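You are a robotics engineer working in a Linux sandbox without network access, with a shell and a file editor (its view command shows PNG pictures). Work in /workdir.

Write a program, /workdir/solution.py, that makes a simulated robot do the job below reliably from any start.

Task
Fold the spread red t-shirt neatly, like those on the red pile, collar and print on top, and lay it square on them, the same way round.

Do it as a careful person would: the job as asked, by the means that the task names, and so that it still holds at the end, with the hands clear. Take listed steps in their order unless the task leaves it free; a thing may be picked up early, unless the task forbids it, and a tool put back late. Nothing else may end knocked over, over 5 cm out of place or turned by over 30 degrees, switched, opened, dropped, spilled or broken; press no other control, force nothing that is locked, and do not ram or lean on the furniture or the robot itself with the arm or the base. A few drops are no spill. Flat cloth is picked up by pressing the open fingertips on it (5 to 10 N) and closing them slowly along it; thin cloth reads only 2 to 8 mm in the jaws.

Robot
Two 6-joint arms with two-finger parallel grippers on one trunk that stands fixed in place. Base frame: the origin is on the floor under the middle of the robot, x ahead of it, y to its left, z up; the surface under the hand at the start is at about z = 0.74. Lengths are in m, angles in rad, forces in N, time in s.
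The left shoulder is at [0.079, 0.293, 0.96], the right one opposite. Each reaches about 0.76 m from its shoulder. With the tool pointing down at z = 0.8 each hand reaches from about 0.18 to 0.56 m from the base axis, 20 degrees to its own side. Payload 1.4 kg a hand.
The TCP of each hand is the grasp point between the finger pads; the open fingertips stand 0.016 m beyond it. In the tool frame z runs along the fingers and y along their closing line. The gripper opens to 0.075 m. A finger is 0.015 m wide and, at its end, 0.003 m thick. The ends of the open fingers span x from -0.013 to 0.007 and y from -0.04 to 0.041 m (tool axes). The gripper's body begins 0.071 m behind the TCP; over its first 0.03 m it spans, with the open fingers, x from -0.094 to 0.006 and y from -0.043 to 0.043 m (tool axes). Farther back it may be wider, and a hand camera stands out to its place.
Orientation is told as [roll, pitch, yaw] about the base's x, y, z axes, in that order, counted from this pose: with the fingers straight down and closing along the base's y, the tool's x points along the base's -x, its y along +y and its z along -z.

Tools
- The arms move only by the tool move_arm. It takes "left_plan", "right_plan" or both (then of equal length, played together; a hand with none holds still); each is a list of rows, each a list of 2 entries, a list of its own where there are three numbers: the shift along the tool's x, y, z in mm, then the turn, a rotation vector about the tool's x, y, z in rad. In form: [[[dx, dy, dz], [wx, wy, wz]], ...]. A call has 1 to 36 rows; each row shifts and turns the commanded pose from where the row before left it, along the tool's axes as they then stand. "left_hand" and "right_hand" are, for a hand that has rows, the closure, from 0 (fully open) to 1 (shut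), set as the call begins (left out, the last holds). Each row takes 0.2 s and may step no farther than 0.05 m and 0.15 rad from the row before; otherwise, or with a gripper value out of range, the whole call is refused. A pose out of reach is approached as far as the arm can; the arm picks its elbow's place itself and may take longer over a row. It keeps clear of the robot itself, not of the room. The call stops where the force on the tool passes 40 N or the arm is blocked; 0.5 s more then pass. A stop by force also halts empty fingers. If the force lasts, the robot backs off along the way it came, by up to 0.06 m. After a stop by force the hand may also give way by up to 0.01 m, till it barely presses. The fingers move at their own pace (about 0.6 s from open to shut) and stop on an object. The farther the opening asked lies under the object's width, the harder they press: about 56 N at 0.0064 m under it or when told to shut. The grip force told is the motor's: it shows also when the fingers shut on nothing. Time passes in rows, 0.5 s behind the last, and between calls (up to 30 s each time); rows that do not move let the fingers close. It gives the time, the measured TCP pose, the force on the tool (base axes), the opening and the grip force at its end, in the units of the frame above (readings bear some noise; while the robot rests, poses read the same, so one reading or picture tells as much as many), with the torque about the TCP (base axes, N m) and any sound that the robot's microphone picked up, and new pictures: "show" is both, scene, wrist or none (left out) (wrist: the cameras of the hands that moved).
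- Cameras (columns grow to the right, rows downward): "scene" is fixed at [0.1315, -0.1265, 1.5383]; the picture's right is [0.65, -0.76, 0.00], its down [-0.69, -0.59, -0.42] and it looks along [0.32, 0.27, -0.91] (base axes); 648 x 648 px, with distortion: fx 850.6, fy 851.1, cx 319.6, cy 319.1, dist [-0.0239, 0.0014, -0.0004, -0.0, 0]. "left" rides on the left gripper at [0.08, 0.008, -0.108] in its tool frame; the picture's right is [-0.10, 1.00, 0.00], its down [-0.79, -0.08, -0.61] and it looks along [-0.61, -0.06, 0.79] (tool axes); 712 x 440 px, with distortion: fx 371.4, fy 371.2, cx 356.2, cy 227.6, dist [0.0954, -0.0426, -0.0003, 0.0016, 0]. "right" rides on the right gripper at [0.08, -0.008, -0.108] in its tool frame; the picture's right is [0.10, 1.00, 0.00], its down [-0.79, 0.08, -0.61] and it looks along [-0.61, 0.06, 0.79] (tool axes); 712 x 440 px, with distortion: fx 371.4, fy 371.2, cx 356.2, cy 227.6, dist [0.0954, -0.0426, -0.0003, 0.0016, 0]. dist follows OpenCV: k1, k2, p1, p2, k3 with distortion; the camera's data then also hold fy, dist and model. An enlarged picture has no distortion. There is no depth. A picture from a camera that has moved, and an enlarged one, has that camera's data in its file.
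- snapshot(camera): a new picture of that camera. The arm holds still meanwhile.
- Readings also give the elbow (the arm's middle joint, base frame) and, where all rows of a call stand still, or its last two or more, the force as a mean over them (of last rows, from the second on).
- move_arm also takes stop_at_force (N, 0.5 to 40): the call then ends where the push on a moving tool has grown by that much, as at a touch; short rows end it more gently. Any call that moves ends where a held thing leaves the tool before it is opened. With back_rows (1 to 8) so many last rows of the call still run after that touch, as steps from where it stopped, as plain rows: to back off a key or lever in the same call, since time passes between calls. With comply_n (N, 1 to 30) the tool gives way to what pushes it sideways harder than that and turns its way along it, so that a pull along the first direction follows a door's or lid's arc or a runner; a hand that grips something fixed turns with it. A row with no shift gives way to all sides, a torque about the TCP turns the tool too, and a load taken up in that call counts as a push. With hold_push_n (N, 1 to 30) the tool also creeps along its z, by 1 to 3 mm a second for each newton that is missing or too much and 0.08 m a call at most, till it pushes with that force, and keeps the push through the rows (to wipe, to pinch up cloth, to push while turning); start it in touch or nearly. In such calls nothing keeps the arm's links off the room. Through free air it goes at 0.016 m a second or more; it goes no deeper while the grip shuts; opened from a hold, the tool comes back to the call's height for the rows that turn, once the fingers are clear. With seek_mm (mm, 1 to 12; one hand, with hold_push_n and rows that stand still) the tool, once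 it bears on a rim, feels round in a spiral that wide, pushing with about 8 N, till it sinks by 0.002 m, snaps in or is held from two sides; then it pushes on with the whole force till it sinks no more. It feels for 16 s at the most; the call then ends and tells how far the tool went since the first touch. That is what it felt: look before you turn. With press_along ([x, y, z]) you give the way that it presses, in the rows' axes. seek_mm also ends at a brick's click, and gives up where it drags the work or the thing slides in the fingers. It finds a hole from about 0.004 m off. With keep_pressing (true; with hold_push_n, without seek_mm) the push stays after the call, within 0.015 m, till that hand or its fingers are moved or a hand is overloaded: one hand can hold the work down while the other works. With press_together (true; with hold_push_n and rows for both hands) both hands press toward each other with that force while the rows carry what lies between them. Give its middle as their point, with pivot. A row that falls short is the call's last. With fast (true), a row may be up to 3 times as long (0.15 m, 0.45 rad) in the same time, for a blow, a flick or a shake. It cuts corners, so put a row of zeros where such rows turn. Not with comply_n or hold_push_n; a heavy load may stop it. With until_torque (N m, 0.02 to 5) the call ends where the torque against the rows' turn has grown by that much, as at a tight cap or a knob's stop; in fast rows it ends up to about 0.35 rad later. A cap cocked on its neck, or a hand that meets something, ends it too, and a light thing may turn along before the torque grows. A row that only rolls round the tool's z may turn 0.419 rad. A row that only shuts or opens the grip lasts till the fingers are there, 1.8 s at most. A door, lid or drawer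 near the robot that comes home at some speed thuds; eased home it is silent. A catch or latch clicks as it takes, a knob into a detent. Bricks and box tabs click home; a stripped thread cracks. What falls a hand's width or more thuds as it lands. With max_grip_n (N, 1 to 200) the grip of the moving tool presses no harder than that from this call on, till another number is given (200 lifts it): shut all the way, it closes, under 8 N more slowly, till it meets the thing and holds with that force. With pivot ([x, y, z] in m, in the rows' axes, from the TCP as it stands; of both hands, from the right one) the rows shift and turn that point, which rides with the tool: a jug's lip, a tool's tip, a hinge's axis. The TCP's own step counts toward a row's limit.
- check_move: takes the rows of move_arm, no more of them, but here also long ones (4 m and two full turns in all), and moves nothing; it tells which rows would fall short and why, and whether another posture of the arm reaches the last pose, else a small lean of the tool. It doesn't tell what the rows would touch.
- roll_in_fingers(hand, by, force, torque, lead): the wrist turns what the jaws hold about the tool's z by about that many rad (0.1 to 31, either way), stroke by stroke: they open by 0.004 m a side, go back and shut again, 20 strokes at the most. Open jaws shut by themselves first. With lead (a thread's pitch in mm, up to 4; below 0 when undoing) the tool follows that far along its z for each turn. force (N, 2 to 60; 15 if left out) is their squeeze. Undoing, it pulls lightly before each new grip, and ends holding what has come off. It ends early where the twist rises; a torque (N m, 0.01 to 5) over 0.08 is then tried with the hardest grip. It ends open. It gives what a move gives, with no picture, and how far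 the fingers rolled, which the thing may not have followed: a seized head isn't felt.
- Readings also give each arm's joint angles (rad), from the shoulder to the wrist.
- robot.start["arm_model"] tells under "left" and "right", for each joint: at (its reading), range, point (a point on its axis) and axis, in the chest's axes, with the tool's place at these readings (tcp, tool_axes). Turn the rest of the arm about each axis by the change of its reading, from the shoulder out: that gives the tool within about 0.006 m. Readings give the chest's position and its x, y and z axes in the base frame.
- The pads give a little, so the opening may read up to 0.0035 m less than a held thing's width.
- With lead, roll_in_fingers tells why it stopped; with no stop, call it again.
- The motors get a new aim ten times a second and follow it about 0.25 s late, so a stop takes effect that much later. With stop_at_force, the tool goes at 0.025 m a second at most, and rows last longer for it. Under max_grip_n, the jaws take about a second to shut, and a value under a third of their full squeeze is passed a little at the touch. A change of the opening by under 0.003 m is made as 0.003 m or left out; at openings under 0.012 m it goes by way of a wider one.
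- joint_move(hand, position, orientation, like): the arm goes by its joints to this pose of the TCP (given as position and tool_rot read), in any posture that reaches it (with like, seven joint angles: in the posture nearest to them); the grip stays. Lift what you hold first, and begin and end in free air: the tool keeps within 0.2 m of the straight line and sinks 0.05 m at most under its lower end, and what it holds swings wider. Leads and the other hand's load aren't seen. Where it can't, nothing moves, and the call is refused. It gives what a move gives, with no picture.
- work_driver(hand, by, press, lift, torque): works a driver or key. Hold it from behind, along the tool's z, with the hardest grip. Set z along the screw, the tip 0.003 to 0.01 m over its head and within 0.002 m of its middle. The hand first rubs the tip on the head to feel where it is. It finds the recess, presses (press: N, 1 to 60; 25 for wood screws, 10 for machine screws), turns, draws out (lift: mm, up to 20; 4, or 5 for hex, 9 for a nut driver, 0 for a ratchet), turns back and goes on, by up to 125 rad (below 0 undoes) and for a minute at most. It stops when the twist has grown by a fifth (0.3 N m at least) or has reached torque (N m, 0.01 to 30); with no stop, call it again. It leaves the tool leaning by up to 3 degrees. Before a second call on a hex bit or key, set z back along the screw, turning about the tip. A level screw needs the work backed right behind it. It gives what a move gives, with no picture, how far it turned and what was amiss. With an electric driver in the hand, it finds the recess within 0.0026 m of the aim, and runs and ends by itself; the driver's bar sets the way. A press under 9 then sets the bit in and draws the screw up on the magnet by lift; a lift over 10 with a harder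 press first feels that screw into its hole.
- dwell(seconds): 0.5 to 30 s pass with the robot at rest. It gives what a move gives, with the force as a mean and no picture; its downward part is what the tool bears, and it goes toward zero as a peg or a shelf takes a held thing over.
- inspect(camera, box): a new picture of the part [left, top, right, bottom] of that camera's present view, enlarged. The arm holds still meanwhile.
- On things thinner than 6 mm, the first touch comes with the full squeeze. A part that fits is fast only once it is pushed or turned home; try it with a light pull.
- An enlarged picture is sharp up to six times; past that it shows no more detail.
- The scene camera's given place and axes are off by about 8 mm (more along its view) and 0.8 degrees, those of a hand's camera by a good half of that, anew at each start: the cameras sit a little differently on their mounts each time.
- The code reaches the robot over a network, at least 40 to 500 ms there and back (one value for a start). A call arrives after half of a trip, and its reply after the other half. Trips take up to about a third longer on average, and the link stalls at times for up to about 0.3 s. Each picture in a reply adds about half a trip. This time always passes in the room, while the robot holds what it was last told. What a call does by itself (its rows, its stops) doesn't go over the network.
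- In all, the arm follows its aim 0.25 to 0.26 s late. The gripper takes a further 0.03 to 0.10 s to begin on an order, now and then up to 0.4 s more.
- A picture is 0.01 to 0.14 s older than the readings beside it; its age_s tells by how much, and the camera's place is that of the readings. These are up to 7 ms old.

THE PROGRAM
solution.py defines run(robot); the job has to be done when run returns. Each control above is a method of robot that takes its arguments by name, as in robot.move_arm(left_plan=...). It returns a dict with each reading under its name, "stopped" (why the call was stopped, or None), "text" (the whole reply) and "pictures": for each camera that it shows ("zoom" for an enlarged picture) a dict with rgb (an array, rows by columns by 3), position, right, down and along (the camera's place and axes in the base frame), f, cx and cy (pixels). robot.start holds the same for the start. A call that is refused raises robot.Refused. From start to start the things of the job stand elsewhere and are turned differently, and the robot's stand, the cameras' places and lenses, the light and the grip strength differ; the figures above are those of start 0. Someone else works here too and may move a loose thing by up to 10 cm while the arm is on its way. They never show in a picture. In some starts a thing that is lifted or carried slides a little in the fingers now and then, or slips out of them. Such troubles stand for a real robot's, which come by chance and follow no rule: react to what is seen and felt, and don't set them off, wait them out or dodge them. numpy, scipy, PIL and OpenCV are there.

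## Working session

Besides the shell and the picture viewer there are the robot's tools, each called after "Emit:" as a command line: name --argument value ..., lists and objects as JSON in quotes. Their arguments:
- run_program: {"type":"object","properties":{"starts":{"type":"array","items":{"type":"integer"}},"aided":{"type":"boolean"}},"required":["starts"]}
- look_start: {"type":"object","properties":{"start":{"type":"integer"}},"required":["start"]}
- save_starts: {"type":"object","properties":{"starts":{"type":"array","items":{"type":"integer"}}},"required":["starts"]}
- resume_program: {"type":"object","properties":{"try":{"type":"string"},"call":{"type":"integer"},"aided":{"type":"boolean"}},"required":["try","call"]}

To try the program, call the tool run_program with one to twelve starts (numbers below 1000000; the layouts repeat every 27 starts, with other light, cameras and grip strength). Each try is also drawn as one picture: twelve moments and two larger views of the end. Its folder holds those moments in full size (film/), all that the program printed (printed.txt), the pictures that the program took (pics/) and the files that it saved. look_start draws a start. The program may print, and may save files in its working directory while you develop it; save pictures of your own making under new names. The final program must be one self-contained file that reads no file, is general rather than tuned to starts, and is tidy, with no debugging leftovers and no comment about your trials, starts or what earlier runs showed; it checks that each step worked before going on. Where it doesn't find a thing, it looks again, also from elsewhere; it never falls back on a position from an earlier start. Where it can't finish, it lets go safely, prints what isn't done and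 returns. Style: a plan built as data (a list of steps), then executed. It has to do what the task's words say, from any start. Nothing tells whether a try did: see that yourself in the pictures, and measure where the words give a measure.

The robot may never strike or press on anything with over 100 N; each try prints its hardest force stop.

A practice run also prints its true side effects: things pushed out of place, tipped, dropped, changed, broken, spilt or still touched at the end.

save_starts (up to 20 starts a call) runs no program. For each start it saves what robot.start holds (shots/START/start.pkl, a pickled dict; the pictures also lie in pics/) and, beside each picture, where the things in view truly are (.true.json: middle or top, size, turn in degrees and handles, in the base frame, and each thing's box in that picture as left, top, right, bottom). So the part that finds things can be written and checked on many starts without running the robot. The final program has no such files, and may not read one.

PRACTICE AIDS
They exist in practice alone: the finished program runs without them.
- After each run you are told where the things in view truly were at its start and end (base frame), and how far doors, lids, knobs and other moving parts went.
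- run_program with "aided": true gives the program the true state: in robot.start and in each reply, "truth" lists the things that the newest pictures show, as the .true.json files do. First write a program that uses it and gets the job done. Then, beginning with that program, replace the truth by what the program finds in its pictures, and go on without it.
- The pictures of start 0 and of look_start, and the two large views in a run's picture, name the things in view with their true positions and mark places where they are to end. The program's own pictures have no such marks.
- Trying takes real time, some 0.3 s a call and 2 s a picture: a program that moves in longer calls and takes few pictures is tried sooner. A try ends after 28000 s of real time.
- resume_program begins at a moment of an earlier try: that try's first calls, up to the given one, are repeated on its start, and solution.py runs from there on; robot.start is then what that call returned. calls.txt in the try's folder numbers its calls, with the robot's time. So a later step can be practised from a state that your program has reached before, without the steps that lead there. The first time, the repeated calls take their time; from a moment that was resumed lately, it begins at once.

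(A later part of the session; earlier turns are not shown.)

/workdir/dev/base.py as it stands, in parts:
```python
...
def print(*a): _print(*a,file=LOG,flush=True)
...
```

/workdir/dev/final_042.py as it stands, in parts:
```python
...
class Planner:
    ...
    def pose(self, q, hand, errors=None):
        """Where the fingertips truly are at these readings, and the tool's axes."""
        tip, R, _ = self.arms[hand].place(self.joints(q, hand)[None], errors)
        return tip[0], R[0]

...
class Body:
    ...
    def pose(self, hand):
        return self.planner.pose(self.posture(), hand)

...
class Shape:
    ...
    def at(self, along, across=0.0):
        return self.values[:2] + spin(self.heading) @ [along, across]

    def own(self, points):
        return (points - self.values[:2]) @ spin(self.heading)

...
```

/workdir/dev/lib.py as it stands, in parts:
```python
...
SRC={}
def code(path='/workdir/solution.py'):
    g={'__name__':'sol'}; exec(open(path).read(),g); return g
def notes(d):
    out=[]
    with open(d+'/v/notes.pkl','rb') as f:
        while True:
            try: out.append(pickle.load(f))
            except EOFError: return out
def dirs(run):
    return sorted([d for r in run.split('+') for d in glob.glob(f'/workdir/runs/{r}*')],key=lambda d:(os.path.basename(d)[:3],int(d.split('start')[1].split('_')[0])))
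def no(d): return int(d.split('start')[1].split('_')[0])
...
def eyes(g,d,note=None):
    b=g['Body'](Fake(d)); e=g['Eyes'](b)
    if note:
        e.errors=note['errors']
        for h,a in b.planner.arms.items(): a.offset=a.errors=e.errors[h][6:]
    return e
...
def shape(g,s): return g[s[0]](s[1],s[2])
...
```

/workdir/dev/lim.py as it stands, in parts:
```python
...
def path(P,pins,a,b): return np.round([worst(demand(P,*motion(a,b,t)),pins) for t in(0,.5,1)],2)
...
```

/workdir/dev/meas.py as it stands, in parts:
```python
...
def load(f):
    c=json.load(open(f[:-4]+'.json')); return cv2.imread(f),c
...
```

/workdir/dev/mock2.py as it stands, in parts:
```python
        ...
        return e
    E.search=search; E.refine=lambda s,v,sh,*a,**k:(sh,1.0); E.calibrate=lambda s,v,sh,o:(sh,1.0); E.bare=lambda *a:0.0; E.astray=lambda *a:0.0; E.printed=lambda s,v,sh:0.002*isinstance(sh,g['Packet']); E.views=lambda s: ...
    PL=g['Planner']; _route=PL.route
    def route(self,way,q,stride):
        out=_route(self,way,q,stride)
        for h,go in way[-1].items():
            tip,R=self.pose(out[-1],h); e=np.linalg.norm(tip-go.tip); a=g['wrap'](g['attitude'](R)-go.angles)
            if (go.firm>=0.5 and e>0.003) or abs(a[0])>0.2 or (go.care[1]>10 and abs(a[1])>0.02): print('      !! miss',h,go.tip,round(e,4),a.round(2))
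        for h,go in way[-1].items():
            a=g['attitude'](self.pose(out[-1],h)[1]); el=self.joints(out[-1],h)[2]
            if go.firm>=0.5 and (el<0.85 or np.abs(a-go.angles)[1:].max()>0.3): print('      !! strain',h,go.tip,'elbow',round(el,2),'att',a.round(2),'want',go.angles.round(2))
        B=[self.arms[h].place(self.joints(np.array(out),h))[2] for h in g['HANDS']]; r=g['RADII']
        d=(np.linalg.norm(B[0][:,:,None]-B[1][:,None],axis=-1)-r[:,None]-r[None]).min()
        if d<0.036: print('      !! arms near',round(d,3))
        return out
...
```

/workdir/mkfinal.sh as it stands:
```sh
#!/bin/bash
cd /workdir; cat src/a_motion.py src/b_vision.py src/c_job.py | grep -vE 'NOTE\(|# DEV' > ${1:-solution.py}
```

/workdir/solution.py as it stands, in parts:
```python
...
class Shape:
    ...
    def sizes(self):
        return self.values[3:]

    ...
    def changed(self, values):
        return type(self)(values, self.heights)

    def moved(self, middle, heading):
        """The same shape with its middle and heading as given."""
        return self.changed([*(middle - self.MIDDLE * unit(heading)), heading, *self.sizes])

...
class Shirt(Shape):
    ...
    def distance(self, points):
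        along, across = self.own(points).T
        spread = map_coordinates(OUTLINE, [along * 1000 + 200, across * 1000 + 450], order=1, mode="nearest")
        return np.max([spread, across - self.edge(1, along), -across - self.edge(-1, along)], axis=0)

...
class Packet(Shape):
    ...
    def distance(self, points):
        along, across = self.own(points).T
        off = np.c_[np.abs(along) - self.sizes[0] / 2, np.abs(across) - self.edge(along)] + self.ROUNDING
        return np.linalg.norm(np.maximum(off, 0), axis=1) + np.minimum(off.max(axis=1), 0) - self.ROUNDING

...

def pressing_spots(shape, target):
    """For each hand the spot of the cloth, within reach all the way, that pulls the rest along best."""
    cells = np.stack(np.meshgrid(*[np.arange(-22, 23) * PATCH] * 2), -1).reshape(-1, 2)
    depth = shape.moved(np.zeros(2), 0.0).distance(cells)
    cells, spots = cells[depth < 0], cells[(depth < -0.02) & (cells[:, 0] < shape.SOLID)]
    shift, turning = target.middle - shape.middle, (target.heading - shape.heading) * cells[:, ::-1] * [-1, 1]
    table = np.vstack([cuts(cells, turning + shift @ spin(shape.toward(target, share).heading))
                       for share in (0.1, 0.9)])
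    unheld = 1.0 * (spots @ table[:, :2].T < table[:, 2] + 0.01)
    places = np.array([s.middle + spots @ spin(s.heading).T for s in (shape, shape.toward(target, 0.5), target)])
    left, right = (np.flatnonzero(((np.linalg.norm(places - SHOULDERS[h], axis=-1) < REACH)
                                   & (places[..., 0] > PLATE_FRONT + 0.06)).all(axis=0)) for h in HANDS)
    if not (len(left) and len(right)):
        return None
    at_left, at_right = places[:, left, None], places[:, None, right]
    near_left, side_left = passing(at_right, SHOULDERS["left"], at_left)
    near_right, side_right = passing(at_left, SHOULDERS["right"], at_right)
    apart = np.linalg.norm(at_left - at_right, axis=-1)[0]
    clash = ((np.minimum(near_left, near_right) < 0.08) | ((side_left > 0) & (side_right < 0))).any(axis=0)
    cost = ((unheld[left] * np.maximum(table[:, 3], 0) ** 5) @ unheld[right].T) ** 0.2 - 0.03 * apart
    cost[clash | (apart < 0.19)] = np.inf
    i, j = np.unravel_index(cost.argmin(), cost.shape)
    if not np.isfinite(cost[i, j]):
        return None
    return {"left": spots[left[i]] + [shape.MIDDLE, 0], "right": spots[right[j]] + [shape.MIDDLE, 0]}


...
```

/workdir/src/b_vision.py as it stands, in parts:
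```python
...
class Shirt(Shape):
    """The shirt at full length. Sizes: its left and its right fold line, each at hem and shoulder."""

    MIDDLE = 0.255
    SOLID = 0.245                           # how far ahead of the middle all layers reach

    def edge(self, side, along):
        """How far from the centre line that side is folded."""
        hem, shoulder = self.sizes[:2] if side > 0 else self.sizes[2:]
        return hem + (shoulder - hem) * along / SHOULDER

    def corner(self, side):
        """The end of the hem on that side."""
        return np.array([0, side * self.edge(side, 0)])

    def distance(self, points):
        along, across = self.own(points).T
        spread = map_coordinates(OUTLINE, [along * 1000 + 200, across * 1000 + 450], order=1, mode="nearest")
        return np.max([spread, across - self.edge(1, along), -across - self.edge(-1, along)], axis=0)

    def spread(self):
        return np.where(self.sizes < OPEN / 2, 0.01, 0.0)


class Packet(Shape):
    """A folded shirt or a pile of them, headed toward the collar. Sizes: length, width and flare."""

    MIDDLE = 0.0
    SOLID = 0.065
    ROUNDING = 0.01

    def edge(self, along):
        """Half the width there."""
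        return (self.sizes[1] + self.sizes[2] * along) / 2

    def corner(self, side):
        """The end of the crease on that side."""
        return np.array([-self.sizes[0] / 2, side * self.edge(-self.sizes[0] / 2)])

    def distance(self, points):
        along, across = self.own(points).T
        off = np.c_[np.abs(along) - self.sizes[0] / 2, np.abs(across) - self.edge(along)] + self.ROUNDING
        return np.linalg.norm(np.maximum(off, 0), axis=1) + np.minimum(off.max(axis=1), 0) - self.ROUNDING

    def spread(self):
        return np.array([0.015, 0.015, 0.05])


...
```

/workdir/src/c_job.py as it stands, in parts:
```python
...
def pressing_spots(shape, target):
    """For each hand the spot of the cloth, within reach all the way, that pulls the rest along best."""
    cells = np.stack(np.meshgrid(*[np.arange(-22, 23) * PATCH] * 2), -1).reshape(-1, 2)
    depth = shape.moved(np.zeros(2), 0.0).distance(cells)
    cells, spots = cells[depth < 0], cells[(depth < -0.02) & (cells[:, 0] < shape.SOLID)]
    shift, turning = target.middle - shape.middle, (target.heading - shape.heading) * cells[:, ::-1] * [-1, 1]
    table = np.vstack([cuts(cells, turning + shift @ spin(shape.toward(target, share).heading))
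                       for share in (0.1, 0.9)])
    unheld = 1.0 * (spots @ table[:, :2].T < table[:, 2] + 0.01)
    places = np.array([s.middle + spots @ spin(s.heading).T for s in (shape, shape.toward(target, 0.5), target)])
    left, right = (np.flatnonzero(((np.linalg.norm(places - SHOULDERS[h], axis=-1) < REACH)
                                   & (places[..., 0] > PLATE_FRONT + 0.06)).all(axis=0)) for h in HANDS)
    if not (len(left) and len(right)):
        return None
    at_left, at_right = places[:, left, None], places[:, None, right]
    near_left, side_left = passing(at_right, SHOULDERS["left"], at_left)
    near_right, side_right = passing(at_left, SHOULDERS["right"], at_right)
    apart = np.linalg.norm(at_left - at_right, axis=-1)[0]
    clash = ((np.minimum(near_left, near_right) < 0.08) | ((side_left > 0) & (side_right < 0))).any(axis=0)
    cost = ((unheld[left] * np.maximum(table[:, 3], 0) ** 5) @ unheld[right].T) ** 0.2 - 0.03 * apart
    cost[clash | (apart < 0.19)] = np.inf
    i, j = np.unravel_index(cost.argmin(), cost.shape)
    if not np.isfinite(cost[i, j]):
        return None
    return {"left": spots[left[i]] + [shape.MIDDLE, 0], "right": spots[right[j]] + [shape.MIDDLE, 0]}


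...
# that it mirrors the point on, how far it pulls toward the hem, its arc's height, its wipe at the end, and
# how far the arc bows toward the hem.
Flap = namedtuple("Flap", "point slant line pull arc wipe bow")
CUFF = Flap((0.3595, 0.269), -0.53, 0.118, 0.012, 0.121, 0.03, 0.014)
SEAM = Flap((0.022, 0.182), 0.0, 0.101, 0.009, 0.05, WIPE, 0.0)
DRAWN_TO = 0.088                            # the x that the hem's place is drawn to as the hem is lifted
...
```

```bash
cd /workdir/dev; grep -n 'NOTE' ../src/c_job.py | head -40; cat > sl.py <<'E'
import sys,re,numpy as np,pickle
from lib import *
g=code('/workdir/dev/final_042.py'); np.set_printoptions(precision=0,suppress=True,linewidth=200)
for d in dirs(sys.argv[1]):
    if not os.path.exists(d+'/v/calls.pkl'): continue
    calls=[]
    with open(d+'/v/calls.pkl','rb') as f:
        while True:
            try: calls.append(pickle.load(f))
            except EOFError: break
    N=notes(d); e=eyes(g,d,N[-1]); PL=e.planner
    def tips(n):
        o=calls[n-1][1]; q=np.concatenate([np.array(o[h+'_joint angles'])[g['Arm'].JOINTS] for h in g['HANDS']]); return np.array([PL.pose(q,h)[0] for h in g['HANDS']])
    out=[];cur=''
    for i,nt in enumerate(N):
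        if nt['what'].startswith('==='): cur=nt['what']
        if nt['what']=='spots':
            a=shape(g,nt['shapes'][0]); nx=[m for m in N[i:] if m['what']=='look'][0]; b=shape(g,nx['shapes'][0])
            if isinstance(a,g['Packet']): continue
            ns=[n for n in range(nt['n']-3,nx['n']+1) if 'hold_push_n' in calls[n-1][0]]
            pr=[n for n in ns if calls[n-1][0]['hold_push_n']==3]; dr=[n for n in ns if calls[n-1][0]['hold_push_n']==2]
            if not pr or not dr: continue
            t0,t1=tips(pr[-1]),tips(dr[-1])
            lag=[np.linalg.norm(b.at(*a.own(t0[k,:2]))-t1[k,:2])*1000 for k in(0,1)]
            out.append(f"{int((a.sizes<0.5).sum()//2)} way{np.linalg.norm(t1-t0,axis=1)*1000} lag{np.array(lag)} z0{(t0[:,2]-.74)*1000} z1{(t1[:,2]-.74)*1000}")
    print(no(d),' | '.join(out))
E
python3 sl.py 039+040+041; cd ..; python3 - <<'E'
import cv2,numpy as np
d='runs/042_start1250/pics/'
fs=['033_right','042_right','042_left','051_left','058_left','059_left']
ims=[cv2.putText(cv2.resize(cv2.imread(d+f+'.png'),(534,330)),f,(5,25),0,0.9,(0,255,255),2) for f in fs]
cv2.imwrite('dev/m.png',np.vstack([np.hstack(ims[:3]),np.hstack(ims[3:])]))
E
```

```text
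154:                NOTE(self, "found", share)
161:        NOTE(self, "look", self.eyes.astray(self.seen, self.shirt, [self.pile]))
165:        NOTE(self, "pile")
183:        NOTE(self, "approached", self.eyes.bare(views, shape))
225:        NOTE(self, "spots", spots, held)
274:        NOTE(self, "level", {h: np.array([cloth[h] - table[h], heights(-1)[h] - cloth[h], heights(1)[h] - table[h]]) * 1000 for h in grips})
292:        NOTE(self, "hover", {h: self.shirt.own(s.at(*grips[h].point)) - grips[h].point for h, s in near.items()}, {h: g.point - near[h].corner(g.side) for h, g in layered.items()})
328:        NOTE(self, "pinched", {h: self.shirt.own(body.tip(h)[:2]) for h in grips})
447:        NOTE(self, "survey", share, np.degrees(self.eyes.errors["left"][6:]), np.degrees(self.eyes.errors["right"][6:]))
473:        NOTE(self, "over", {h: shirt.own(body.tip(h)[:2]) - end[h] for h in HANDS})
493:        NOTE(self, "lifted")
499:        NOTE(self, "over")
529:            NOTE(self, "pushed", reached - y)
553:        NOTE(self, "raised", self.eyes.bare(self.eyes.views(), self.pile))
564:        NOTE(self, "nearly")
568:        NOTE(self, "draped")
571:        NOTE(self, "laid")
582:        NOTE(self, "end")
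598:        NOTE(self, "checked", self.eyes.astray(self.seen, self.pile), self.eyes.printed(self.seen, self.pile))
613:                    NOTE(self, "=== slide " + step.name[-7:])
615:                NOTE(self, "=== " + step.name)
619:                NOTE(self, "setback", setback)
1206 0 way[30. 64.] lag[5. 1.] z0[-1.  5.] z1[-1.  8.] | 1 way[106. 104.] lag[ 7. 13.] z0[-0.  4.] z1[2. 3.]
1207 0 way[60. 87.] lag[10.  6.] z0[-1. -1.] z1[-2.  2.] | 1 way[104. 107.] lag[ 6. 11.] z0[0. 5.] z1[3. 4.]
1208 0 way[15. 46.] lag[4. 9.] z0[3. 1.] z1[ 3. -1.] | 1 way[113. 115.] lag[8. 6.] z0[5. 5.] z1[8. 4.]
1209 0 way[75. 89.] lag[21.  4.] z0[0. 5.] z1[0. 8.] | 1 way[125.  92.] lag[ 8. 11.] z0[3. 4.] z1[6. 4.]
1210 0 way[172.  97.] lag[7. 4.] z0[2. 4.] z1[-1.  8.] | 1 way[125. 104.] lag[ 9. 10.] z0[4. 5.] z1[7. 6.]
1211 1 way[103.  79.] lag[ 5. 13.] z0[5. 3.] z1[7. 4.]
1212 0 way[171. 202.] lag[7. 5.] z0[ 2. -1.] z1[-1.  5.] | 1 way[107. 102.] lag[7. 9.] z0[1. 4.] z1[3. 3.]
1213 0 way[130. 146.] lag[9. 5.] z0[0. 2.] z1[-1.  9.] | 1 way[115. 103.] lag[ 7. 13.] z0[2. 5.] z1[6. 5.]
1214 0 way[30. 44.] lag[4. 6.] z0[-0. -1.] z1[ 1. -0.] | 1 way[123. 113.] lag[ 8. 10.] z0[6. 4.] z1[10.  2.]
1215 0 way[20. 33.] lag[11.  2.] z0[1. 1.] z1[1. 1.] | 1 way[113. 101.] lag[7. 8.] z0[2. 4.] z1[5. 2.]
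1216 0 way[75. 28.] lag[ 5. 14.] z0[-2.  2.] z1[1. 0.] | 1 way[105. 106.] lag[8. 8.] z0[4. 6.] z1[6. 4.]
1217 0 way[40. 62.] lag[9. 1.] z0[0. 3.] z1[-0.  6.] | 1 way[116. 100.] lag[ 5. 11.] z0[2. 4.] z1[5. 2.]
1218 0 way[58. 44.] lag[9. 5.] z0[-1.  0.] z1[-0.  0.] | 1 way[110. 114.] lag[ 8. 13.] z0[4. 4.] z1[7. 3.]
1219 0 way[115.  76.] lag[3. 4.] z0[-2. -3.] z1[-0.  0.] | 1 way[114. 112.] lag[ 5. 10.] z0[2. 2.] z1[5. 1.]
1220 0 way[ 77. 109.] lag[15.  2.] z0[-1.  2.] z1[2. 5.] | 1 way[116.  94.] lag[ 4. 11.] z0[-1.  4.] z1[2. 5.] | 2 way[29. 29.] lag[6. 4.] z0[-1.  3.] z1[-1.  5.]
1221 0 way[59. 91.] lag[7. 2.] z0[-1.  7.] z1[ 1. 11.] | 1 way[115.  99.] lag[8. 8.] z0[4. 3.] z1[7. 2.]
1222 0 way[ 78. 105.] lag[10.  0.] z0[-1.  4.] z1[1. 7.] | 1 way[119.  96.] lag[6. 9.] z0[1. 3.] z1[3. 1.]
1223 0 way[131.  86.] lag[5. 9.] z0[1. 2.] z1[2. 0.] | 1 way[104. 111.] lag[7. 7.] z0[4. 5.] z1[7. 2.]
1224 0 way[47. 39.] lag[2. 5.] z0[-0.  2.] z1[-1.  4.] | 1 way[102. 108.] lag[9. 9.] z0[2. 4.] z1[4. 1.]
1225 0 way[29. 48.] lag[3. 2.] z0[2. 8.] z1[ 4. 10.] | 1 way[109. 105.] lag[5. 9.] z0[3. 5.] z1[6. 4.]
1226 0 way[13. 70.] lag[3. 8.] z0[1. 1.] z1[2. 5.] | 1 way[113. 106.] lag[ 7. 11.] z0[3. 7.] z1[6. 6.]
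1227 0 way[ 86. 142.] lag[4. 2.] z0[-2.  1.] z1[0. 7.] | 1 way[109. 105.] lag[3. 3.] z0[1. 3.] z1[4. 1.]
1228 0 way[57. 61.] lag[4. 2.] z0[-2.  1.] z1[-1.  5.] | 1 way[104. 107.] lag[ 7. 12.] z0[3. 7.] z1[6. 5.]
1229 0 way[52. 38.] lag[9. 1.] z0[3. 2.] z1[4. 5.] | 1 way[114.  97.] lag[ 5. 10.] z0[2. 3.] z1[4. 3.]
1230 1 way[107.  85.] lag[ 7. 13.] z0[0. 5.] z1[2. 5.] | 2 way[36. 34.] lag[7. 8.] z0[-0.  5.] z1[-1.  6.]
1231 0 way[47. 37.] lag[6. 3.] z0[-1.  1.] z1[1. 3.] | 1 way[ 98. 107.] lag[6. 8.] z0[3. 5.] z1[5. 4.] | 2 way[27. 24.] lag[4. 9.] z0[2. 3.] z1[1. 4.]
1232 0 way[70. 89.] lag[4. 8.] z0[0. 2.] z1[1. 0.] | 1 way[115. 112.] lag[8. 6.] z0[4. 6.] z1[5. 5.] | 2 way[24. 27.] lag[8. 6.] z0[2. 3.] z1[2. 5.]
1233 0 way[35. 71.] lag[4. 2.] z0[-2.  3.] z1[-0.  7.] | 1 way[108.  99.] lag[ 7. 14.] z0[1. 3.] z1[3. 2.] | 2 way[31. 32.] lag[6. 8.] z0[-1.  2.] z1[-1.  3.]
1234 0 way[61. 87.] lag[9. 8.] z0[-0. -2.] z1[-1.  1.] | 1 way[106.  96.] lag[ 9. 12.] z0[1. 4.] z1[4. 3.] | 2 way[28. 30.] lag[7. 5.] z0[1. 3.] z1[1. 3.]
1235 0 way[17. 47.] lag[3. 9.] z0[3. 1.] z1[ 3. -0.] | 1 way[113. 113.] lag[7. 7.] z0[3. 6.] z1[7. 4.] | 2 way[28. 30.] lag[6. 7.] z0[2. 3.] z1[1. 5.]
1236 0 way[72. 86.] lag[10.  1.] z0[-1.  5.] z1[1. 8.] | 1 way[116.  98.] lag[6. 9.] z0[3. 5.] z1[6. 5.] | 2 way[27. 26.] lag[9. 7.] z0[2. 3.] z1[1. 5.]
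1237 0 way[175.  95.] lag[8. 5.] z0[3. 4.] z1[-0.  7.] | 1 way[122. 108.] lag[8. 8.] z0[4. 7.] z1[8. 6.] | 2 way[31. 39.] lag[ 3. 10.] z0[3. 5.] z1[3. 7.]
1238 1 way[106.  79.] lag[ 9. 11.] z0[6. 3.] z1[9. 2.] | 2 way[32. 30.] lag[ 7. 10.] z0[4. 3.] z1[5. 4.]
1239 0 way[174. 204.] lag[6. 6.] z0[ 3. -1.] z1[-1.  5.] | 1 way[112.  99.] lag[6. 9.] z0[1. 5.] z1[4. 4.] | 2 way[28. 32.] lag[2. 7.] z0[0. 3.] z1[0. 4.]
1240 0 way[136. 146.] lag[10.  4.] z0[-0.  1.] z1[-0.  6.] | 1 way[118. 104.] lag[1. 8.] z0[2. 4.] z1[5. 2.] | 2 way[29. 28.] lag[5. 5.] z0[1. 2.] z1[1. 4.]
1241 0 way[32. 46.] lag[4. 8.] z0[-1. -1.] z1[1. 0.] | 1 way[125. 117.] lag[ 9. 13.] z0[6. 5.] z1[10.  3.] | 2 way[29. 30.] lag[5. 8.] z0[6. 3.] z1[5. 5.]
```

View /workdir/dev/m.png

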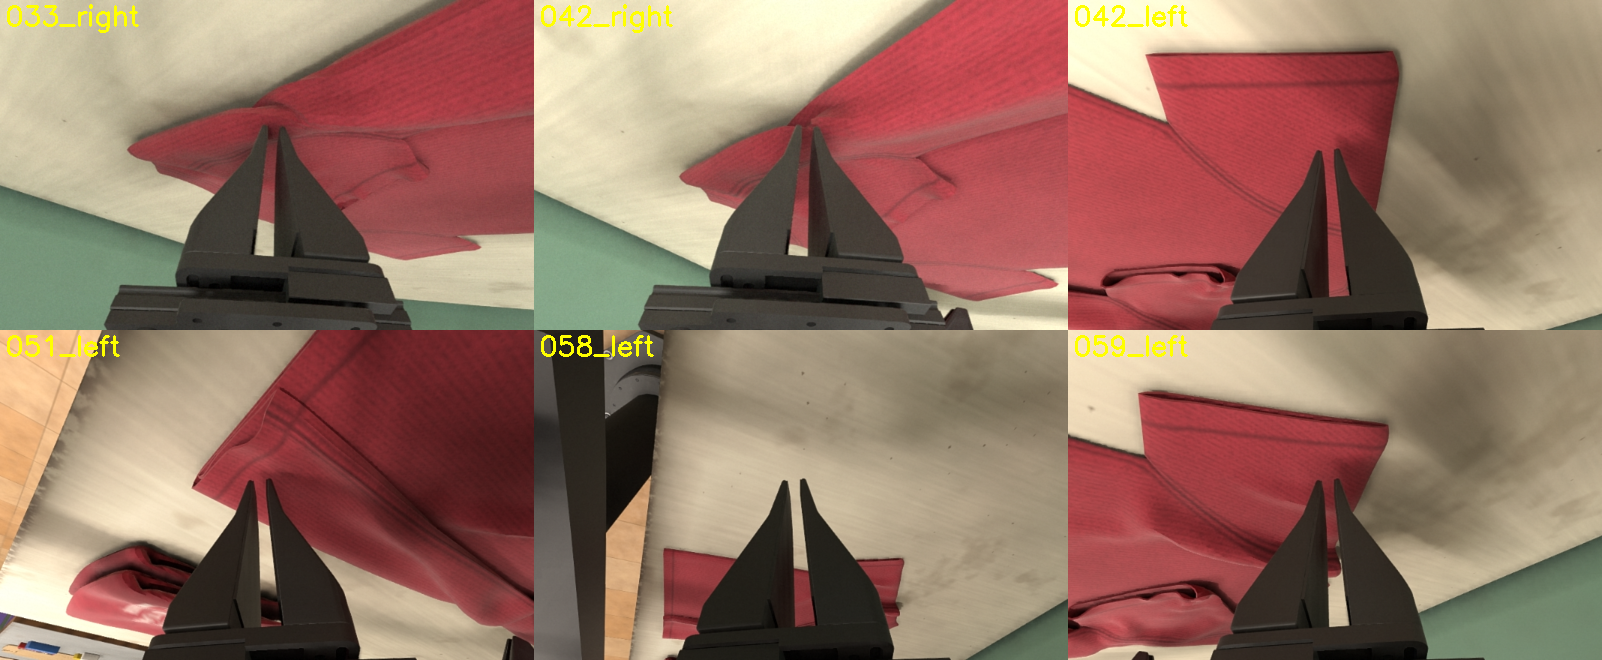

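```bash
cd /workdir; cp src/c_job.py dev/old_job_042.py; cp src/b_vision.py dev/old_vision_042.py; grep -n "SOLID" src/*.py; python3 - <<'E'
import glob
def sub(a,b):
    fs=[f for f in glob.glob('src/*.py') if a in open(f).read()]; assert len(fs)==1,(a,fs)
    s=open(fs[0]).read(); assert s.count(a)==1,(a,s.count(a)); open(fs[0],'w').write(s.replace(a,b))
sub("""    SOLID = 0.245                           # how far ahead of the middle all layers reach
""","""    SOLID = 0.245                           # how far ahead of the middle all layers reach
    RIM = 0.032                             # how far inside the outline a fingertip is sure to meet cloth
""")
sub("""    SOLID = 0.065
""","""    SOLID = 0.065
    RIM = 0.02
""")
sub("cells[(depth < -0.02) & ","cells[(depth < -shape.RIM) & ")
sub("CUFF = Flap((0.3595, 0.269), -0.53, 0.118,","CUFF = Flap((0.3595, 0.269), -0.53, 0.122,")
sub("SEAM = Flap((0.022, 0.182), 0.0, 0.101,","SEAM = Flap((0.022, 0.182), 0.0, 0.093,")
sub("""# how far the arc bows toward the hem.
""","""# how far the arc bows toward the hem. The hem end is folded narrower, as it widens while the packet hangs.
""")
E
./mkfinal.sh; awk 'length>120' solution.py; nproc
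sed 's/side\*0.008/side*0.016/' dev/mock2.py > dev/mock3.py
(for k in 0 8 10 14; do OMP_NUM_THREADS=1 timeout 250 python3 dev/mock3.py $k 2>&1 | grep -E "Not|Could|Error|start|cpu|File|MOCK|miss|near" | uniq > /tmp/m$k.txt & done; wait); cat /tmp/m{0,8,10,14}.txt
```

```text
src/b_vision.py:72:    SOLID = 0.245                           # how far ahead of the middle all layers reach
src/b_vision.py:96:    SOLID = 0.065
src/c_job.py:38:    cells, spots = cells[depth < 0], cells[(depth < -0.02) & (cells[:, 0] < shape.SOLID)]
2
== start 0
      !! arms near 0.035
      !! arms near 0.036
      !! arms near 0.035
      !! arms near 0.036
      !! arms near 0.035
cpu 11.8 sim 368
== start 8
      !! arms near 0.035
      !! arms near 0.036
      !! arms near 0.035
      !! arms near 0.036
      !! arms near 0.035
cpu 12.0 sim 370
== start 10
      !! arms near 0.035
      !! arms near 0.036
      !! arms near 0.035
      !! arms near 0.036
      !! arms near 0.035
cpu 12.2 sim 364
== start 14
      !! arms near 0.035
      !! arms near 0.036
      !! arms near 0.035
      !! arms near 0.036
      !! arms near 0.035
cpu 12.2 sim 363
```

```bash
cd /workdir/dev; cat > sp3.py <<'E'
# spots chosen by old and new rule on the slides of earlier runs
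import sys,numpy as np
from lib import *
G=[code('/workdir/dev/final_042.py'),code('/workdir/solution.py')]; np.set_printoptions(precision=0,suppress=True,linewidth=200)
for d in dirs(sys.argv[1]):
    out=[]
    for nt in notes(d):
        if nt['what']=='spots' and nt['shapes'][0][0]=='Shirt':
            r=[]
            for k,g in enumerate(G):
                a=shape(g,nt['shapes'][0]); n=int((a.sizes<0.5).sum()//2); p=g['PLAN'][1+n].place
                if k: 
                    for j in range(4):
                        if a.sizes[j]<0.5: a.sizes[j]+=(-0.008,0.004)[j%2]
                s=g['pressing_spots'](a,a.changed([p.x,p.y,p.heading,*a.sizes]))
                r.append('None' if s is None else str(np.r_[s['left'],s['right']]*1000))
            out.append(f"{n} {r[0]}>{r[1]}")
    print(no(d),' | '.join(out))
E
OMP_NUM_THREADS=1 python3 sp3.py 041+040
```

```text
1218 0 [ 375.  225.  360. -240.]>[ 375.  210.  360. -225.] | 1 [ 30. -60. 330. -60.]>[ 45. -45. 330. -60.]
1219 0 [  30.  120.  375. -165.]>[  45.  105.  375. -165.] | 1 [ 30. -75. 330. -75.]>[ 45. -45. 330. -60.]
1220 0 [405. 180.  60. 120.]>[405. 165.  60. 120.] | 1 [ 30. -60. 360. -60.]>[ 45. -45. 345. -45.] | 2 [ 30.  75. 330. -45.]>[ 45.  60. 330. -45.]
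1221 0 [375. 225.  30. 150.]>[360. 225.  45. 135.] | 1 [ 30. -60. 345. -60.]>[ 45. -45. 345. -45.]
1222 0 [405. 180.  60. 120.]>[405. 165.  60. 120.] | 1 [ 30. -60. 360. -75.]>[ 45. -45. 345. -60.]
1223 0 [  30. -150.  360. -240.]>[  45. -150.  360. -225.] | 1 [ 30. -60. 315. -45.]>[ 45. -45. 315. -45.]
1224 0 [360. 240.  30. 120.]>[360. 225.  45. 105.] | 1 [ 30. -60. 330. -60.]>[ 45. -45. 330. -60.]
1225 0 [405. 180.  30. 135.]>[405. 165.  45. 120.] | 1 [ 30. -60. 345. -60.]>[ 45. -45. 345. -60.]
1226 0 [ 390.  210.  390. -210.]>[ 405.  165.  360. -225.] | 1 [ 30. -60. 345. -75.]>[ 45. -45. 345. -60.]
1227 0 [375. 225.  30. 150.]>[360. 225.  45. 135.] | 1 [ 30. -60. 345. -75.]>[ 45. -45. 330. -60.]
1228 0 [ 390.  210.  390. -210.]>[ 405.  165.  360. -225.] | 1 [ 30. -60. 330. -60.]>[ 45. -45. 330. -60.]
1229 0 [405. 180.  30. 135.]>[405. 165.  45. 120.] | 1 [ 30. -60. 360. -75.]>[ 45. -45. 345. -60.]
1230 1 [ 30. -60. 345. -60.]>[ 45. -45. 345. -60.] | 2 [ 30.  75. 330. -45.]>[ 45.  60. 330. -45.]
1231 0 [ 390.  210.  390. -210.]>[ 360.  225.  375. -210.] | 1 [ 30. -60. 345. -75.]>[ 45. -45. 330. -60.] | 2 [ 30.  75. 330. -45.]>[ 45.  60. 330. -45.]
1232 0 [  30. -150.  360. -240.]>[  45. -150.  345. -210.] | 1 [ 30. -75. 345. -75.]>[ 45. -60. 330. -45.] | 2 [ 30.  75. 330. -45.]>[ 45.  60. 330. -45.]
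1233 0 [375. 225.  30. 150.]>[360. 225.  45. 135.] | 1 [ 30. -75. 345. -75.]>[ 45. -45. 345. -60.] | 2 [ 30.  75. 330. -45.]>[ 45.  60. 330. -45.]
1234 0 [ 360.  240.  375. -225.]>[ 360.  225.  375. -210.] | 1 [ 30. -75. 345. -75.]>[ 45. -60. 330. -45.] | 2 [ 30.  75. 330. -45.]>[ 45.  60. 330. -45.]
1235 0 [  30. -150.  360. -240.]>[  45. -150.  360. -225.] | 1 [ 30. -60. 330. -60.]>[ 45. -45. 315. -45.] | 2 [ 30.  75. 330. -45.]>[ 45.  60. 330. -45.]
1236 0 [405. 180.  30. 135.]>[405. 165.  45. 120.] | 1 [ 30. -75. 360. -75.]>[ 45. -45. 345. -60.] | 2 [ 30.  75. 330. -45.]>[ 45.  60. 330. -45.]
1237 0 [360. 240.  30. 150.]>[360. 225.  45. 135.] | 1 [ 30. -75. 345. -75.]>[ 45. -45. 345. -60.] | 2 [ 30.  75. 330. -45.]>[ 45.  60. 330. -45.]
1238 1 [ 30. -60. 360. -60.]>[ 45. -45. 360. -60.] | 2 [ 30.  75. 330. -45.]>[ 45.  60. 330. -45.]
1239 0 [360. 240.  30. 150.]>[345. 210.  45. 135.] | 1 [ 30. -60. 345. -75.]>[ 45. -45. 330. -60.] | 2 [ 30.  75. 330. -45.]>[ 45.  60. 330. -45.]
1240 0 [375. 225.  30. 150.]>[360. 225.  45. 135.] | 1 [ 30. -75. 345. -75.]>[ 45. -60. 330. -45.] | 2 [ 30.  75. 330. -45.]>[ 45.  60. 330. -45.]
1241 0 [ 390.  210.  360. -240.]>[ 390.  180.  360. -225.] | 1 [ 30. -75. 330. -75.]>[ 45. -60. 330. -60.] | 2 [ 30.  75. 330. -45.]>[ 45.  60. 330. -45.]
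```

```bash
cd /workdir; python3 - <<'E'
import glob
def sub(a,b):
    fs=[f for f in glob.glob('src/*.py') if a in open(f).read()]; assert len(fs)==1,(a,fs)
    s=open(fs[0]).read(); assert s.count(a)==1,(a,s.count(a)); open(fs[0],'w').write(s.replace(a,b))
sub("""    RIM = 0.032                             # how far inside the outline a fingertip is sure to meet cloth
""","""    WAVY = np.r_[0, 0, 0, [0.013] * 4]      # by how much a fold may run inside its line
""")
sub("""    RIM = 0.02
""","""    WAVY = 0.0
""")
sub("""    depth = shape.moved(np.zeros(2), 0.0).distance(cells)
    cells, spots = cells[depth < 0], cells[(depth < -shape.RIM) & (cells[:, 0] < shape.SOLID)]
""","""    centred = shape.moved(np.zeros(2), 0.0)
    safe = (centred.changed(centred.values - shape.WAVY).distance(cells) < -0.02) & (cells[:, 0] < shape.SOLID)
    cells, spots = cells[centred.distance(cells) < 0], cells[safe]
""")
E
./mkfinal.sh; awk 'length>120' solution.py
sed -i "s/if d<0.036: print('      !! arms near',round(d,3))/if d<0.036: print('      !! arms near',round(d,3),[go.tip.round(3) for go in way[-1].values()],[g['wrap'](g['attitude'](self.pose(out[-1],h)[1])-go.angles).round(2) for h,go in way[-1].items()])/" dev/mock3.py
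(OMP_NUM_THREADS=1 timeout 250 python3 dev/mock3.py 8 2>&1 | grep -E "Not|Could|Error|start|cpu|File|MOCK|miss|near|strain" | uniq > /tmp/m8.txt & cd dev; OMP_NUM_THREADS=1 python3 sp3.py 041 | cut -c1-200;  wait); cat /tmp/m8.txt
```

```text
1230 1 [ 30. -60. 345. -60.]>[ 30. -45. 345. -60.] | 2 [ 30.  75. 330. -45.]>[ 30.  60. 330. -45.]
1231 0 [ 390.  210.  390. -210.]>[ 390.  210.  390. -210.] | 1 [ 30. -60. 345. -75.]>[ 30. -45. 330. -60.] | 2 [ 30.  75. 330. -45.]>[ 30.  60. 330. -45.]
1232 0 [  30. -150.  360. -240.]>[  30. -150.  360. -240.] | 1 [ 30. -75. 345. -75.]>[ 30. -60. 330. -45.] | 2 [ 30.  75. 330. -45.]>[ 30.  60. 330. -45.]
1233 0 [375. 225.  30. 150.]>[375. 225.  30. 150.] | 1 [ 30. -75. 345. -75.]>[ 30. -45. 345. -60.] | 2 [ 30.  75. 330. -45.]>[ 30.  60. 330. -45.]
1234 0 [ 360.  240.  375. -225.]>[ 360.  240.  375. -225.] | 1 [ 30. -75. 345. -75.]>[ 30. -60. 330. -45.] | 2 [ 30.  75. 330. -45.]>[ 30.  60. 330. -45.]
1235 0 [  30. -150.  360. -240.]>[  30. -150.  360. -240.] | 1 [ 30. -60. 330. -60.]>[ 30. -45. 315. -45.] | 2 [ 30.  75. 330. -45.]>[ 30.  60. 330. -45.]
1236 0 [405. 180.  30. 135.]>[405. 180.  30. 135.] | 1 [ 30. -75. 360. -75.]>[ 30. -45. 345. -60.] | 2 [ 30.  75. 330. -45.]>[ 30.  60. 330. -45.]
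1237 0 [360. 240.  30. 150.]>[360. 240.  30. 150.] | 1 [ 30. -75. 345. -75.]>[ 30. -45. 345. -60.] | 2 [ 30.  75. 330. -45.]>[ 30.  45. 330. -45.]
1238 1 [ 30. -60. 360. -60.]>[ 30. -45. 360. -60.] | 2 [ 30.  75. 330. -45.]>[ 30.  60. 330. -45.]
1239 0 [360. 240.  30. 150.]>[360. 240.  30. 150.] | 1 [ 30. -60. 345. -75.]>[ 30. -45. 330. -60.] | 2 [ 30.  75. 330. -45.]>[ 30.  60. 330. -45.]
1240 0 [375. 225.  30. 150.]>[375. 225.  30. 150.] | 1 [ 30. -75. 345. -75.]>[ 30. -60. 330. -45.] | 2 [ 30.  75. 330. -45.]>[ 30.  60. 330. -45.]
1241 0 [ 390.  210.  360. -240.]>[ 390.  210.  360. -240.] | 1 [ 30. -75. 330. -75.]>[ 30. -60. 330. -60.] | 2 [ 30.  75. 330. -45.]>[ 30.  60. 330. -45.]
== start 8
      !! strain right [ 0.57657715 -0.10072435  0.757     ] elbow 0.95 att [ 0.74 -0.12  0.33] want [0.73 0.   0.  ]
      !! arms near 0.035 [array([ 0.255, -0.087,  0.755]), array([ 0.586, -0.181,  0.754])] [array([-0.  , -0.1 , -0.01]), array([ 0.01, -0.14,  0.25])]
      !! arms near 0.035 [array([ 0.255, -0.088,  0.836]), array([ 0.586, -0.181,  0.834])] [array([ 0.  , -0.02,  0.04]), array([ 0.  , -0.04,  0.05])]
      !! strain right [ 0.59002767 -0.20468596  0.766     ] elbow 0.96 att [-0.52  0.06  0.31] want [-0.53  0.06  0.  ]
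      !! arms near 0.035 [array([ 0.59 , -0.205,  0.766]), array([ 0.25 , -0.117,  0.766])] [array([0.01, 0.  , 0.31]), array([ 0.05, -0.  , -0.13])]
      !! strain right [ 0.58463864 -0.13871562  0.85195213] elbow 0.98 att [-0.3   0.08  0.43] want [-0.31  0.    0.  ]
      !! strain right [0.58034955 0.04048702 0.8321671 ] elbow 0.97 att [0.44 0.02 0.68] want [0.43 0.   0.  ]
      !! strain right [0.58756862 0.06498917 0.762     ] elbow 0.96 att [0.56 0.07 0.72] want [0.53 0.   0.  ]
      !! arms near 0.035 [array([0.588, 0.065, 0.762]), array([0.241, 0.032, 0.762])] [array([0.03, 0.07, 0.72]), array([ 0.03, -0.06, -0.19])]
      !! arms near 0.035 [array([0.589, 0.093, 0.764]), array([0.24 , 0.052, 0.763])] [array([0.05, 0.06, 0.08]), array([ 0.03,  0.01, -0.02])]
      !! arms near 0.035 [array([0.587, 0.104, 0.853]), array([0.238, 0.059, 0.856])] [array([0.02, 0.04, 0.08]), array([ 0.02, -0.07,  0.05])]
      !! strain right [0.543 0.    0.762] elbow 0.95 att [ 0.8  -0.04  0.42] want [0.8 0.  0. ]
      !! arms near 0.035 [array([0.258, 0.   , 0.762]), array([0.543, 0.   , 0.762])] [array([-0.  , -0.06,  0.06]), array([ 0.  , -0.04,  0.42])]
      !! arms near 0.035 [array([ 0.274, -0.12 ,  0.757]), array([ 0.558, -0.12 ,  0.755])] [array([ 0.02, -0.22,  0.17]), array([-0.  , -0.06,  0.29])]
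      !! arms near 0.035 [array([ 0.274, -0.12 ,  0.836]), array([ 0.558, -0.12 ,  0.835])] [array([ 0.  , -0.04,  0.07]), array([-0.  , -0.01,  0.06])]
      !! strain left [0.60502767 0.20468596 0.766     ] elbow 1.0 att [ 0.49 -0.06  0.4 ] want [ 0.53 -0.06  0.  ]
      !! arms near 0.035 [array([0.605, 0.205, 0.766]), array([0.265, 0.117, 0.766])] [array([-0.04, -0.  ,  0.4 ]), array([-0.07,  0.  , -0.07])]
      !! strain left [0.60502767 0.20468596 0.756     ] elbow 0.94 att [ 0.52 -0.06  0.37] want [ 0.53 -0.06  0.  ]
      !! arms near 0.035 [array([0.605, 0.205, 0.756]), array([0.265, 0.117, 0.756])] [array([-0.01, -0.  ,  0.37]), array([-0.06,  0.  , -0.12])]
      !! strain left [0.59931134 0.13873441 0.85318877] elbow 0.98 att [ 0.29 -0.08  0.49] want [0.31 0.   0.  ]
      !! strain left [ 0.59503877 -0.04052996  0.83759415] elbow 0.97 att [-0.44 -0.02  0.74] want [-0.43  0.    0.  ]
      !! strain left [ 0.6022601  -0.06504055  0.768     ] elbow 0.94 att [-0.57 -0.1   0.77] want [-0.53  0.    0.  ]
      !! arms near 0.035 [array([ 0.602, -0.065,  0.768]), array([ 0.259, -0.034,  0.762])] [array([-0.04, -0.1 ,  0.77]), array([-0.03,  0.05, -0.12])]
      !! arms near 0.035 [array([ 0.604, -0.092,  0.769]), array([ 0.259, -0.052,  0.763])] [array([-0.03, -0.06,  0.09]), array([-0.02,  0.04,  0.01])]
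      !! arms near 0.035 [array([ 0.602, -0.104,  0.858]), array([ 0.259, -0.059,  0.855])] [array([-0.01, -0.03,  0.07]), array([-0.01,  0.02,  0.04])]
      !! strain right [ 0.573 -0.105  0.762] elbow 0.95 att [ 0.81 -0.14  0.3 ] want [0.8 0.  0. ]
      !! strain right [ 0.59300371 -0.09092586  0.75308035] elbow 0.94 att [ 0.81 -0.17  0.38] want [0.8 0.  0. ]
      !! strain left [0.5325 0.03   0.777 ] elbow 0.96 att [-1.6   0.13  0.3 ] want [-1.59  0.    0.  ]
      !! arms near 0.035 [array([0.532, 0.03 , 0.777]), array([ 0.382, -0.09 ,  0.777])] [array([-0.01,  0.13,  0.3 ]), array([-0.04,  0.18,  0.1 ])]
      !! arms near 0.035 [array([0.329, 0.106, 0.771]), array([ 0.447, -0.044,  0.771])] [array([ 0.04, -0.13,  0.01]), array([0.01, 0.01, 0.15])]
      !! arms near 0.036 [array([0.329, 0.107, 0.851]), array([ 0.447, -0.044,  0.852])] [array([ 0., -0.,  0.]), array([-0., -0.,  0.])]
      !! arms near 0.035 [array([0.446, 0.107, 0.777]), array([ 0.326, -0.042,  0.777])] [array([-0.01, -0.03,  0.15]), array([-0.04,  0.13,  0.03])]
      !! arms near 0.035 [array([0.267, 0.181, 0.77 ]), array([0.421, 0.063, 0.772])] [array([ 0.04, -0.12, -0.05]), array([-0.01,  0.05,  0.29])]
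      !! arms near 0.035 [array([0.438, 0.198, 0.762]), array([0.438, 0.082, 0.762])] [array([-0.  ,  0.  ,  0.03]), array([-0.  , -0.  ,  0.07])]
      !! arms near 0.035 [array([0.436, 0.196, 0.759]), array([0.439, 0.085, 0.762])] [array([-0.  ,  0.  ,  0.01]), array([0.  , 0.  , 0.01])]
      !! arms near 0.035 [array([0.436, 0.196, 0.759]), array([0.439, 0.085, 0.762])] [array([ 0., -0.,  0.]), array([-0., -0.,  0.])]
      !! arms near 0.035 [array([0.421, 0.197, 0.763]), array([0.424, 0.085, 0.766])] [array([0., 0., 0.]), array([-0., -0.,  0.])]
      !! arms near 0.035 [array([0.438, 0.194, 0.762]), array([0.438, 0.087, 0.762])] [array([ 0.  , -0.  ,  0.08]), array([-0.  ,  0.  ,  0.08])]
      !! arms near 0.035 [array([0.437, 0.193, 0.76 ]), array([0.436, 0.088, 0.76 ])] [array([-0.  ,  0.  ,  0.01]), array([0., 0., 0.])]
      !! arms near 0.035 [array([0.437, 0.193, 0.76 ]), array([0.436, 0.088, 0.76 ])] [array([ 0., -0.,  0.]), array([-0., -0.,  0.])]
      !! arms near 0.036 [array([0.437, 0.193, 0.8  ]), array([0.436, 0.088, 0.8  ])] [array([0., 0., 0.]), array([-0., -0.,  0.])]
      !! arms near 0.035 [array([0.438, 0.186, 0.762]), array([0.438, 0.094, 0.762])] [array([0.  , 0.  , 0.15]), array([0.  , 0.  , 0.13])]
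      !! arms near 0.035 [array([0.438, 0.186, 0.762]), array([0.438, 0.094, 0.762])] [array([-0.  , -0.  ,  0.15]), array([-0.  , -0.  ,  0.13])]
      !! arms near 0.035 [array([0.438, 0.186, 0.762]), array([0.438, 0.094, 0.762])] [array([0.  , 0.  , 0.15]), array([0.  , 0.  , 0.13])]
      !! arms near 0.035 [array([0.435, 0.186, 0.757]), array([0.441, 0.095, 0.769])] [array([-0.,  0.,  0.]), array([ 0., -0., -0.])]
      !! arms near 0.035 [array([0.438, 0.198, 0.772]), array([0.438, 0.082, 0.772])] [array([-0.  , -0.  ,  0.03]), array([-0.  , -0.  ,  0.06])]
      !! arms near 0.035 [array([0.438, 0.182, 0.762]), array([0.438, 0.098, 0.762])] [array([ 0.  , -0.  ,  0.22]), array([ 0.  , -0.  ,  0.13])]
      !! arms near 0.035 [array([0.437, 0.181, 0.76 ]), array([0.436, 0.1  , 0.76 ])] [array([-0.  , -0.  ,  0.02]), array([ 0.  ,  0.  , -0.01])]
      !! arms near 0.035 [array([0.437, 0.181, 0.76 ]), array([0.436, 0.1  , 0.76 ])] [array([ 0., -0.,  0.]), array([-0., -0., -0.])]
      !! arms near 0.035 [array([0.437, 0.181, 0.8  ]), array([0.436, 0.099, 0.8  ])] [array([0., 0., 0.]), array([-0., -0.,  0.])]
      !! arms near 0.035 [array([0.438, 0.19 , 0.772]), array([0.438, 0.09 , 0.772])] [array([0.  , 0.  , 0.11]), array([-0.  ,  0.  ,  0.11])]
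      !! strain left [0.4385 0.1735 0.762 ] elbow 1.72 att [-1.57 -0.1   0.79] want [-1.57 -0.1   0.45]
      !! arms near 0.035 [array([0.438, 0.174, 0.762]), array([0.438, 0.107, 0.762])] [array([-0.  , -0.  ,  0.34]), array([-0.  , -0.  ,  0.13])]
      !! arms near 0.035 [array([0.437, 0.173, 0.76 ]), array([0.44 , 0.109, 0.762])] [array([-0.  ,  0.  ,  0.01]), array([ 0.,  0., -0.])]
      !! arms near 0.035 [array([0.437, 0.173, 0.76 ]), array([0.44 , 0.109, 0.762])] [array([0., 0., 0.]), array([-0., -0., -0.])]
      !! arms near 0.035 [array([0.406, 0.173, 0.805]), array([0.409, 0.109, 0.807])] [array([0., 0., 0.]), array([-0., -0.,  0.])]
      !! strain left [ 0.544     -0.0947542  1.0246   ] elbow 0.91 att [-1.53  0.47  0.89] want [-1.57  0.1   0.81]
cpu 10.6 sim 368
```

```bash
cd /workdir; sed -i 's/-0.53, 0.122,/-0.53, 0.123,/; s/0.0, 0.093,/0.0, 0.094,/' src/c_job.py; ./mkfinal.sh; diff dev/final_042.py solution.py; cp solution.py dev/final_043.py; python3 -c "import solution"; rm -rf __pycache__
```

```text
396a397
>     WAVY = np.r_[0, 0, 0, [0.013] * 4]      # by how much a fold may run inside its line
420a422
>     WAVY = 0.0
694,695c696,698
<     depth = shape.moved(np.zeros(2), 0.0).distance(cells)
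<     cells, spots = cells[depth < 0], cells[(depth < -0.02) & (cells[:, 0] < shape.SOLID)]
---
>     centred = shape.moved(np.zeros(2), 0.0)
>     safe = (centred.changed(centred.values - shape.WAVY).distance(cells) < -0.02) & (cells[:, 0] < shape.SOLID)
>     cells, spots = cells[centred.distance(cells) < 0], cells[safe]
1059c1062
< # how far the arc bows toward the hem.
---
> # how far the arc bows toward the hem. The hem end is folded narrower, as it widens while the packet hangs.
1061,1062c1064,1065
< CUFF = Flap((0.3595, 0.269), -0.53, 0.118, 0.012, 0.121, 0.03, 0.014)
< SEAM = Flap((0.022, 0.182), 0.0, 0.101, 0.009, 0.05, WIPE, 0.0)
---
> CUFF = Flap((0.3595, 0.269), -0.53, 0.123, 0.012, 0.121, 0.03, 0.014)
> SEAM = Flap((0.022, 0.182), 0.0, 0.094, 0.009, 0.05, WIPE, 0.0)
```

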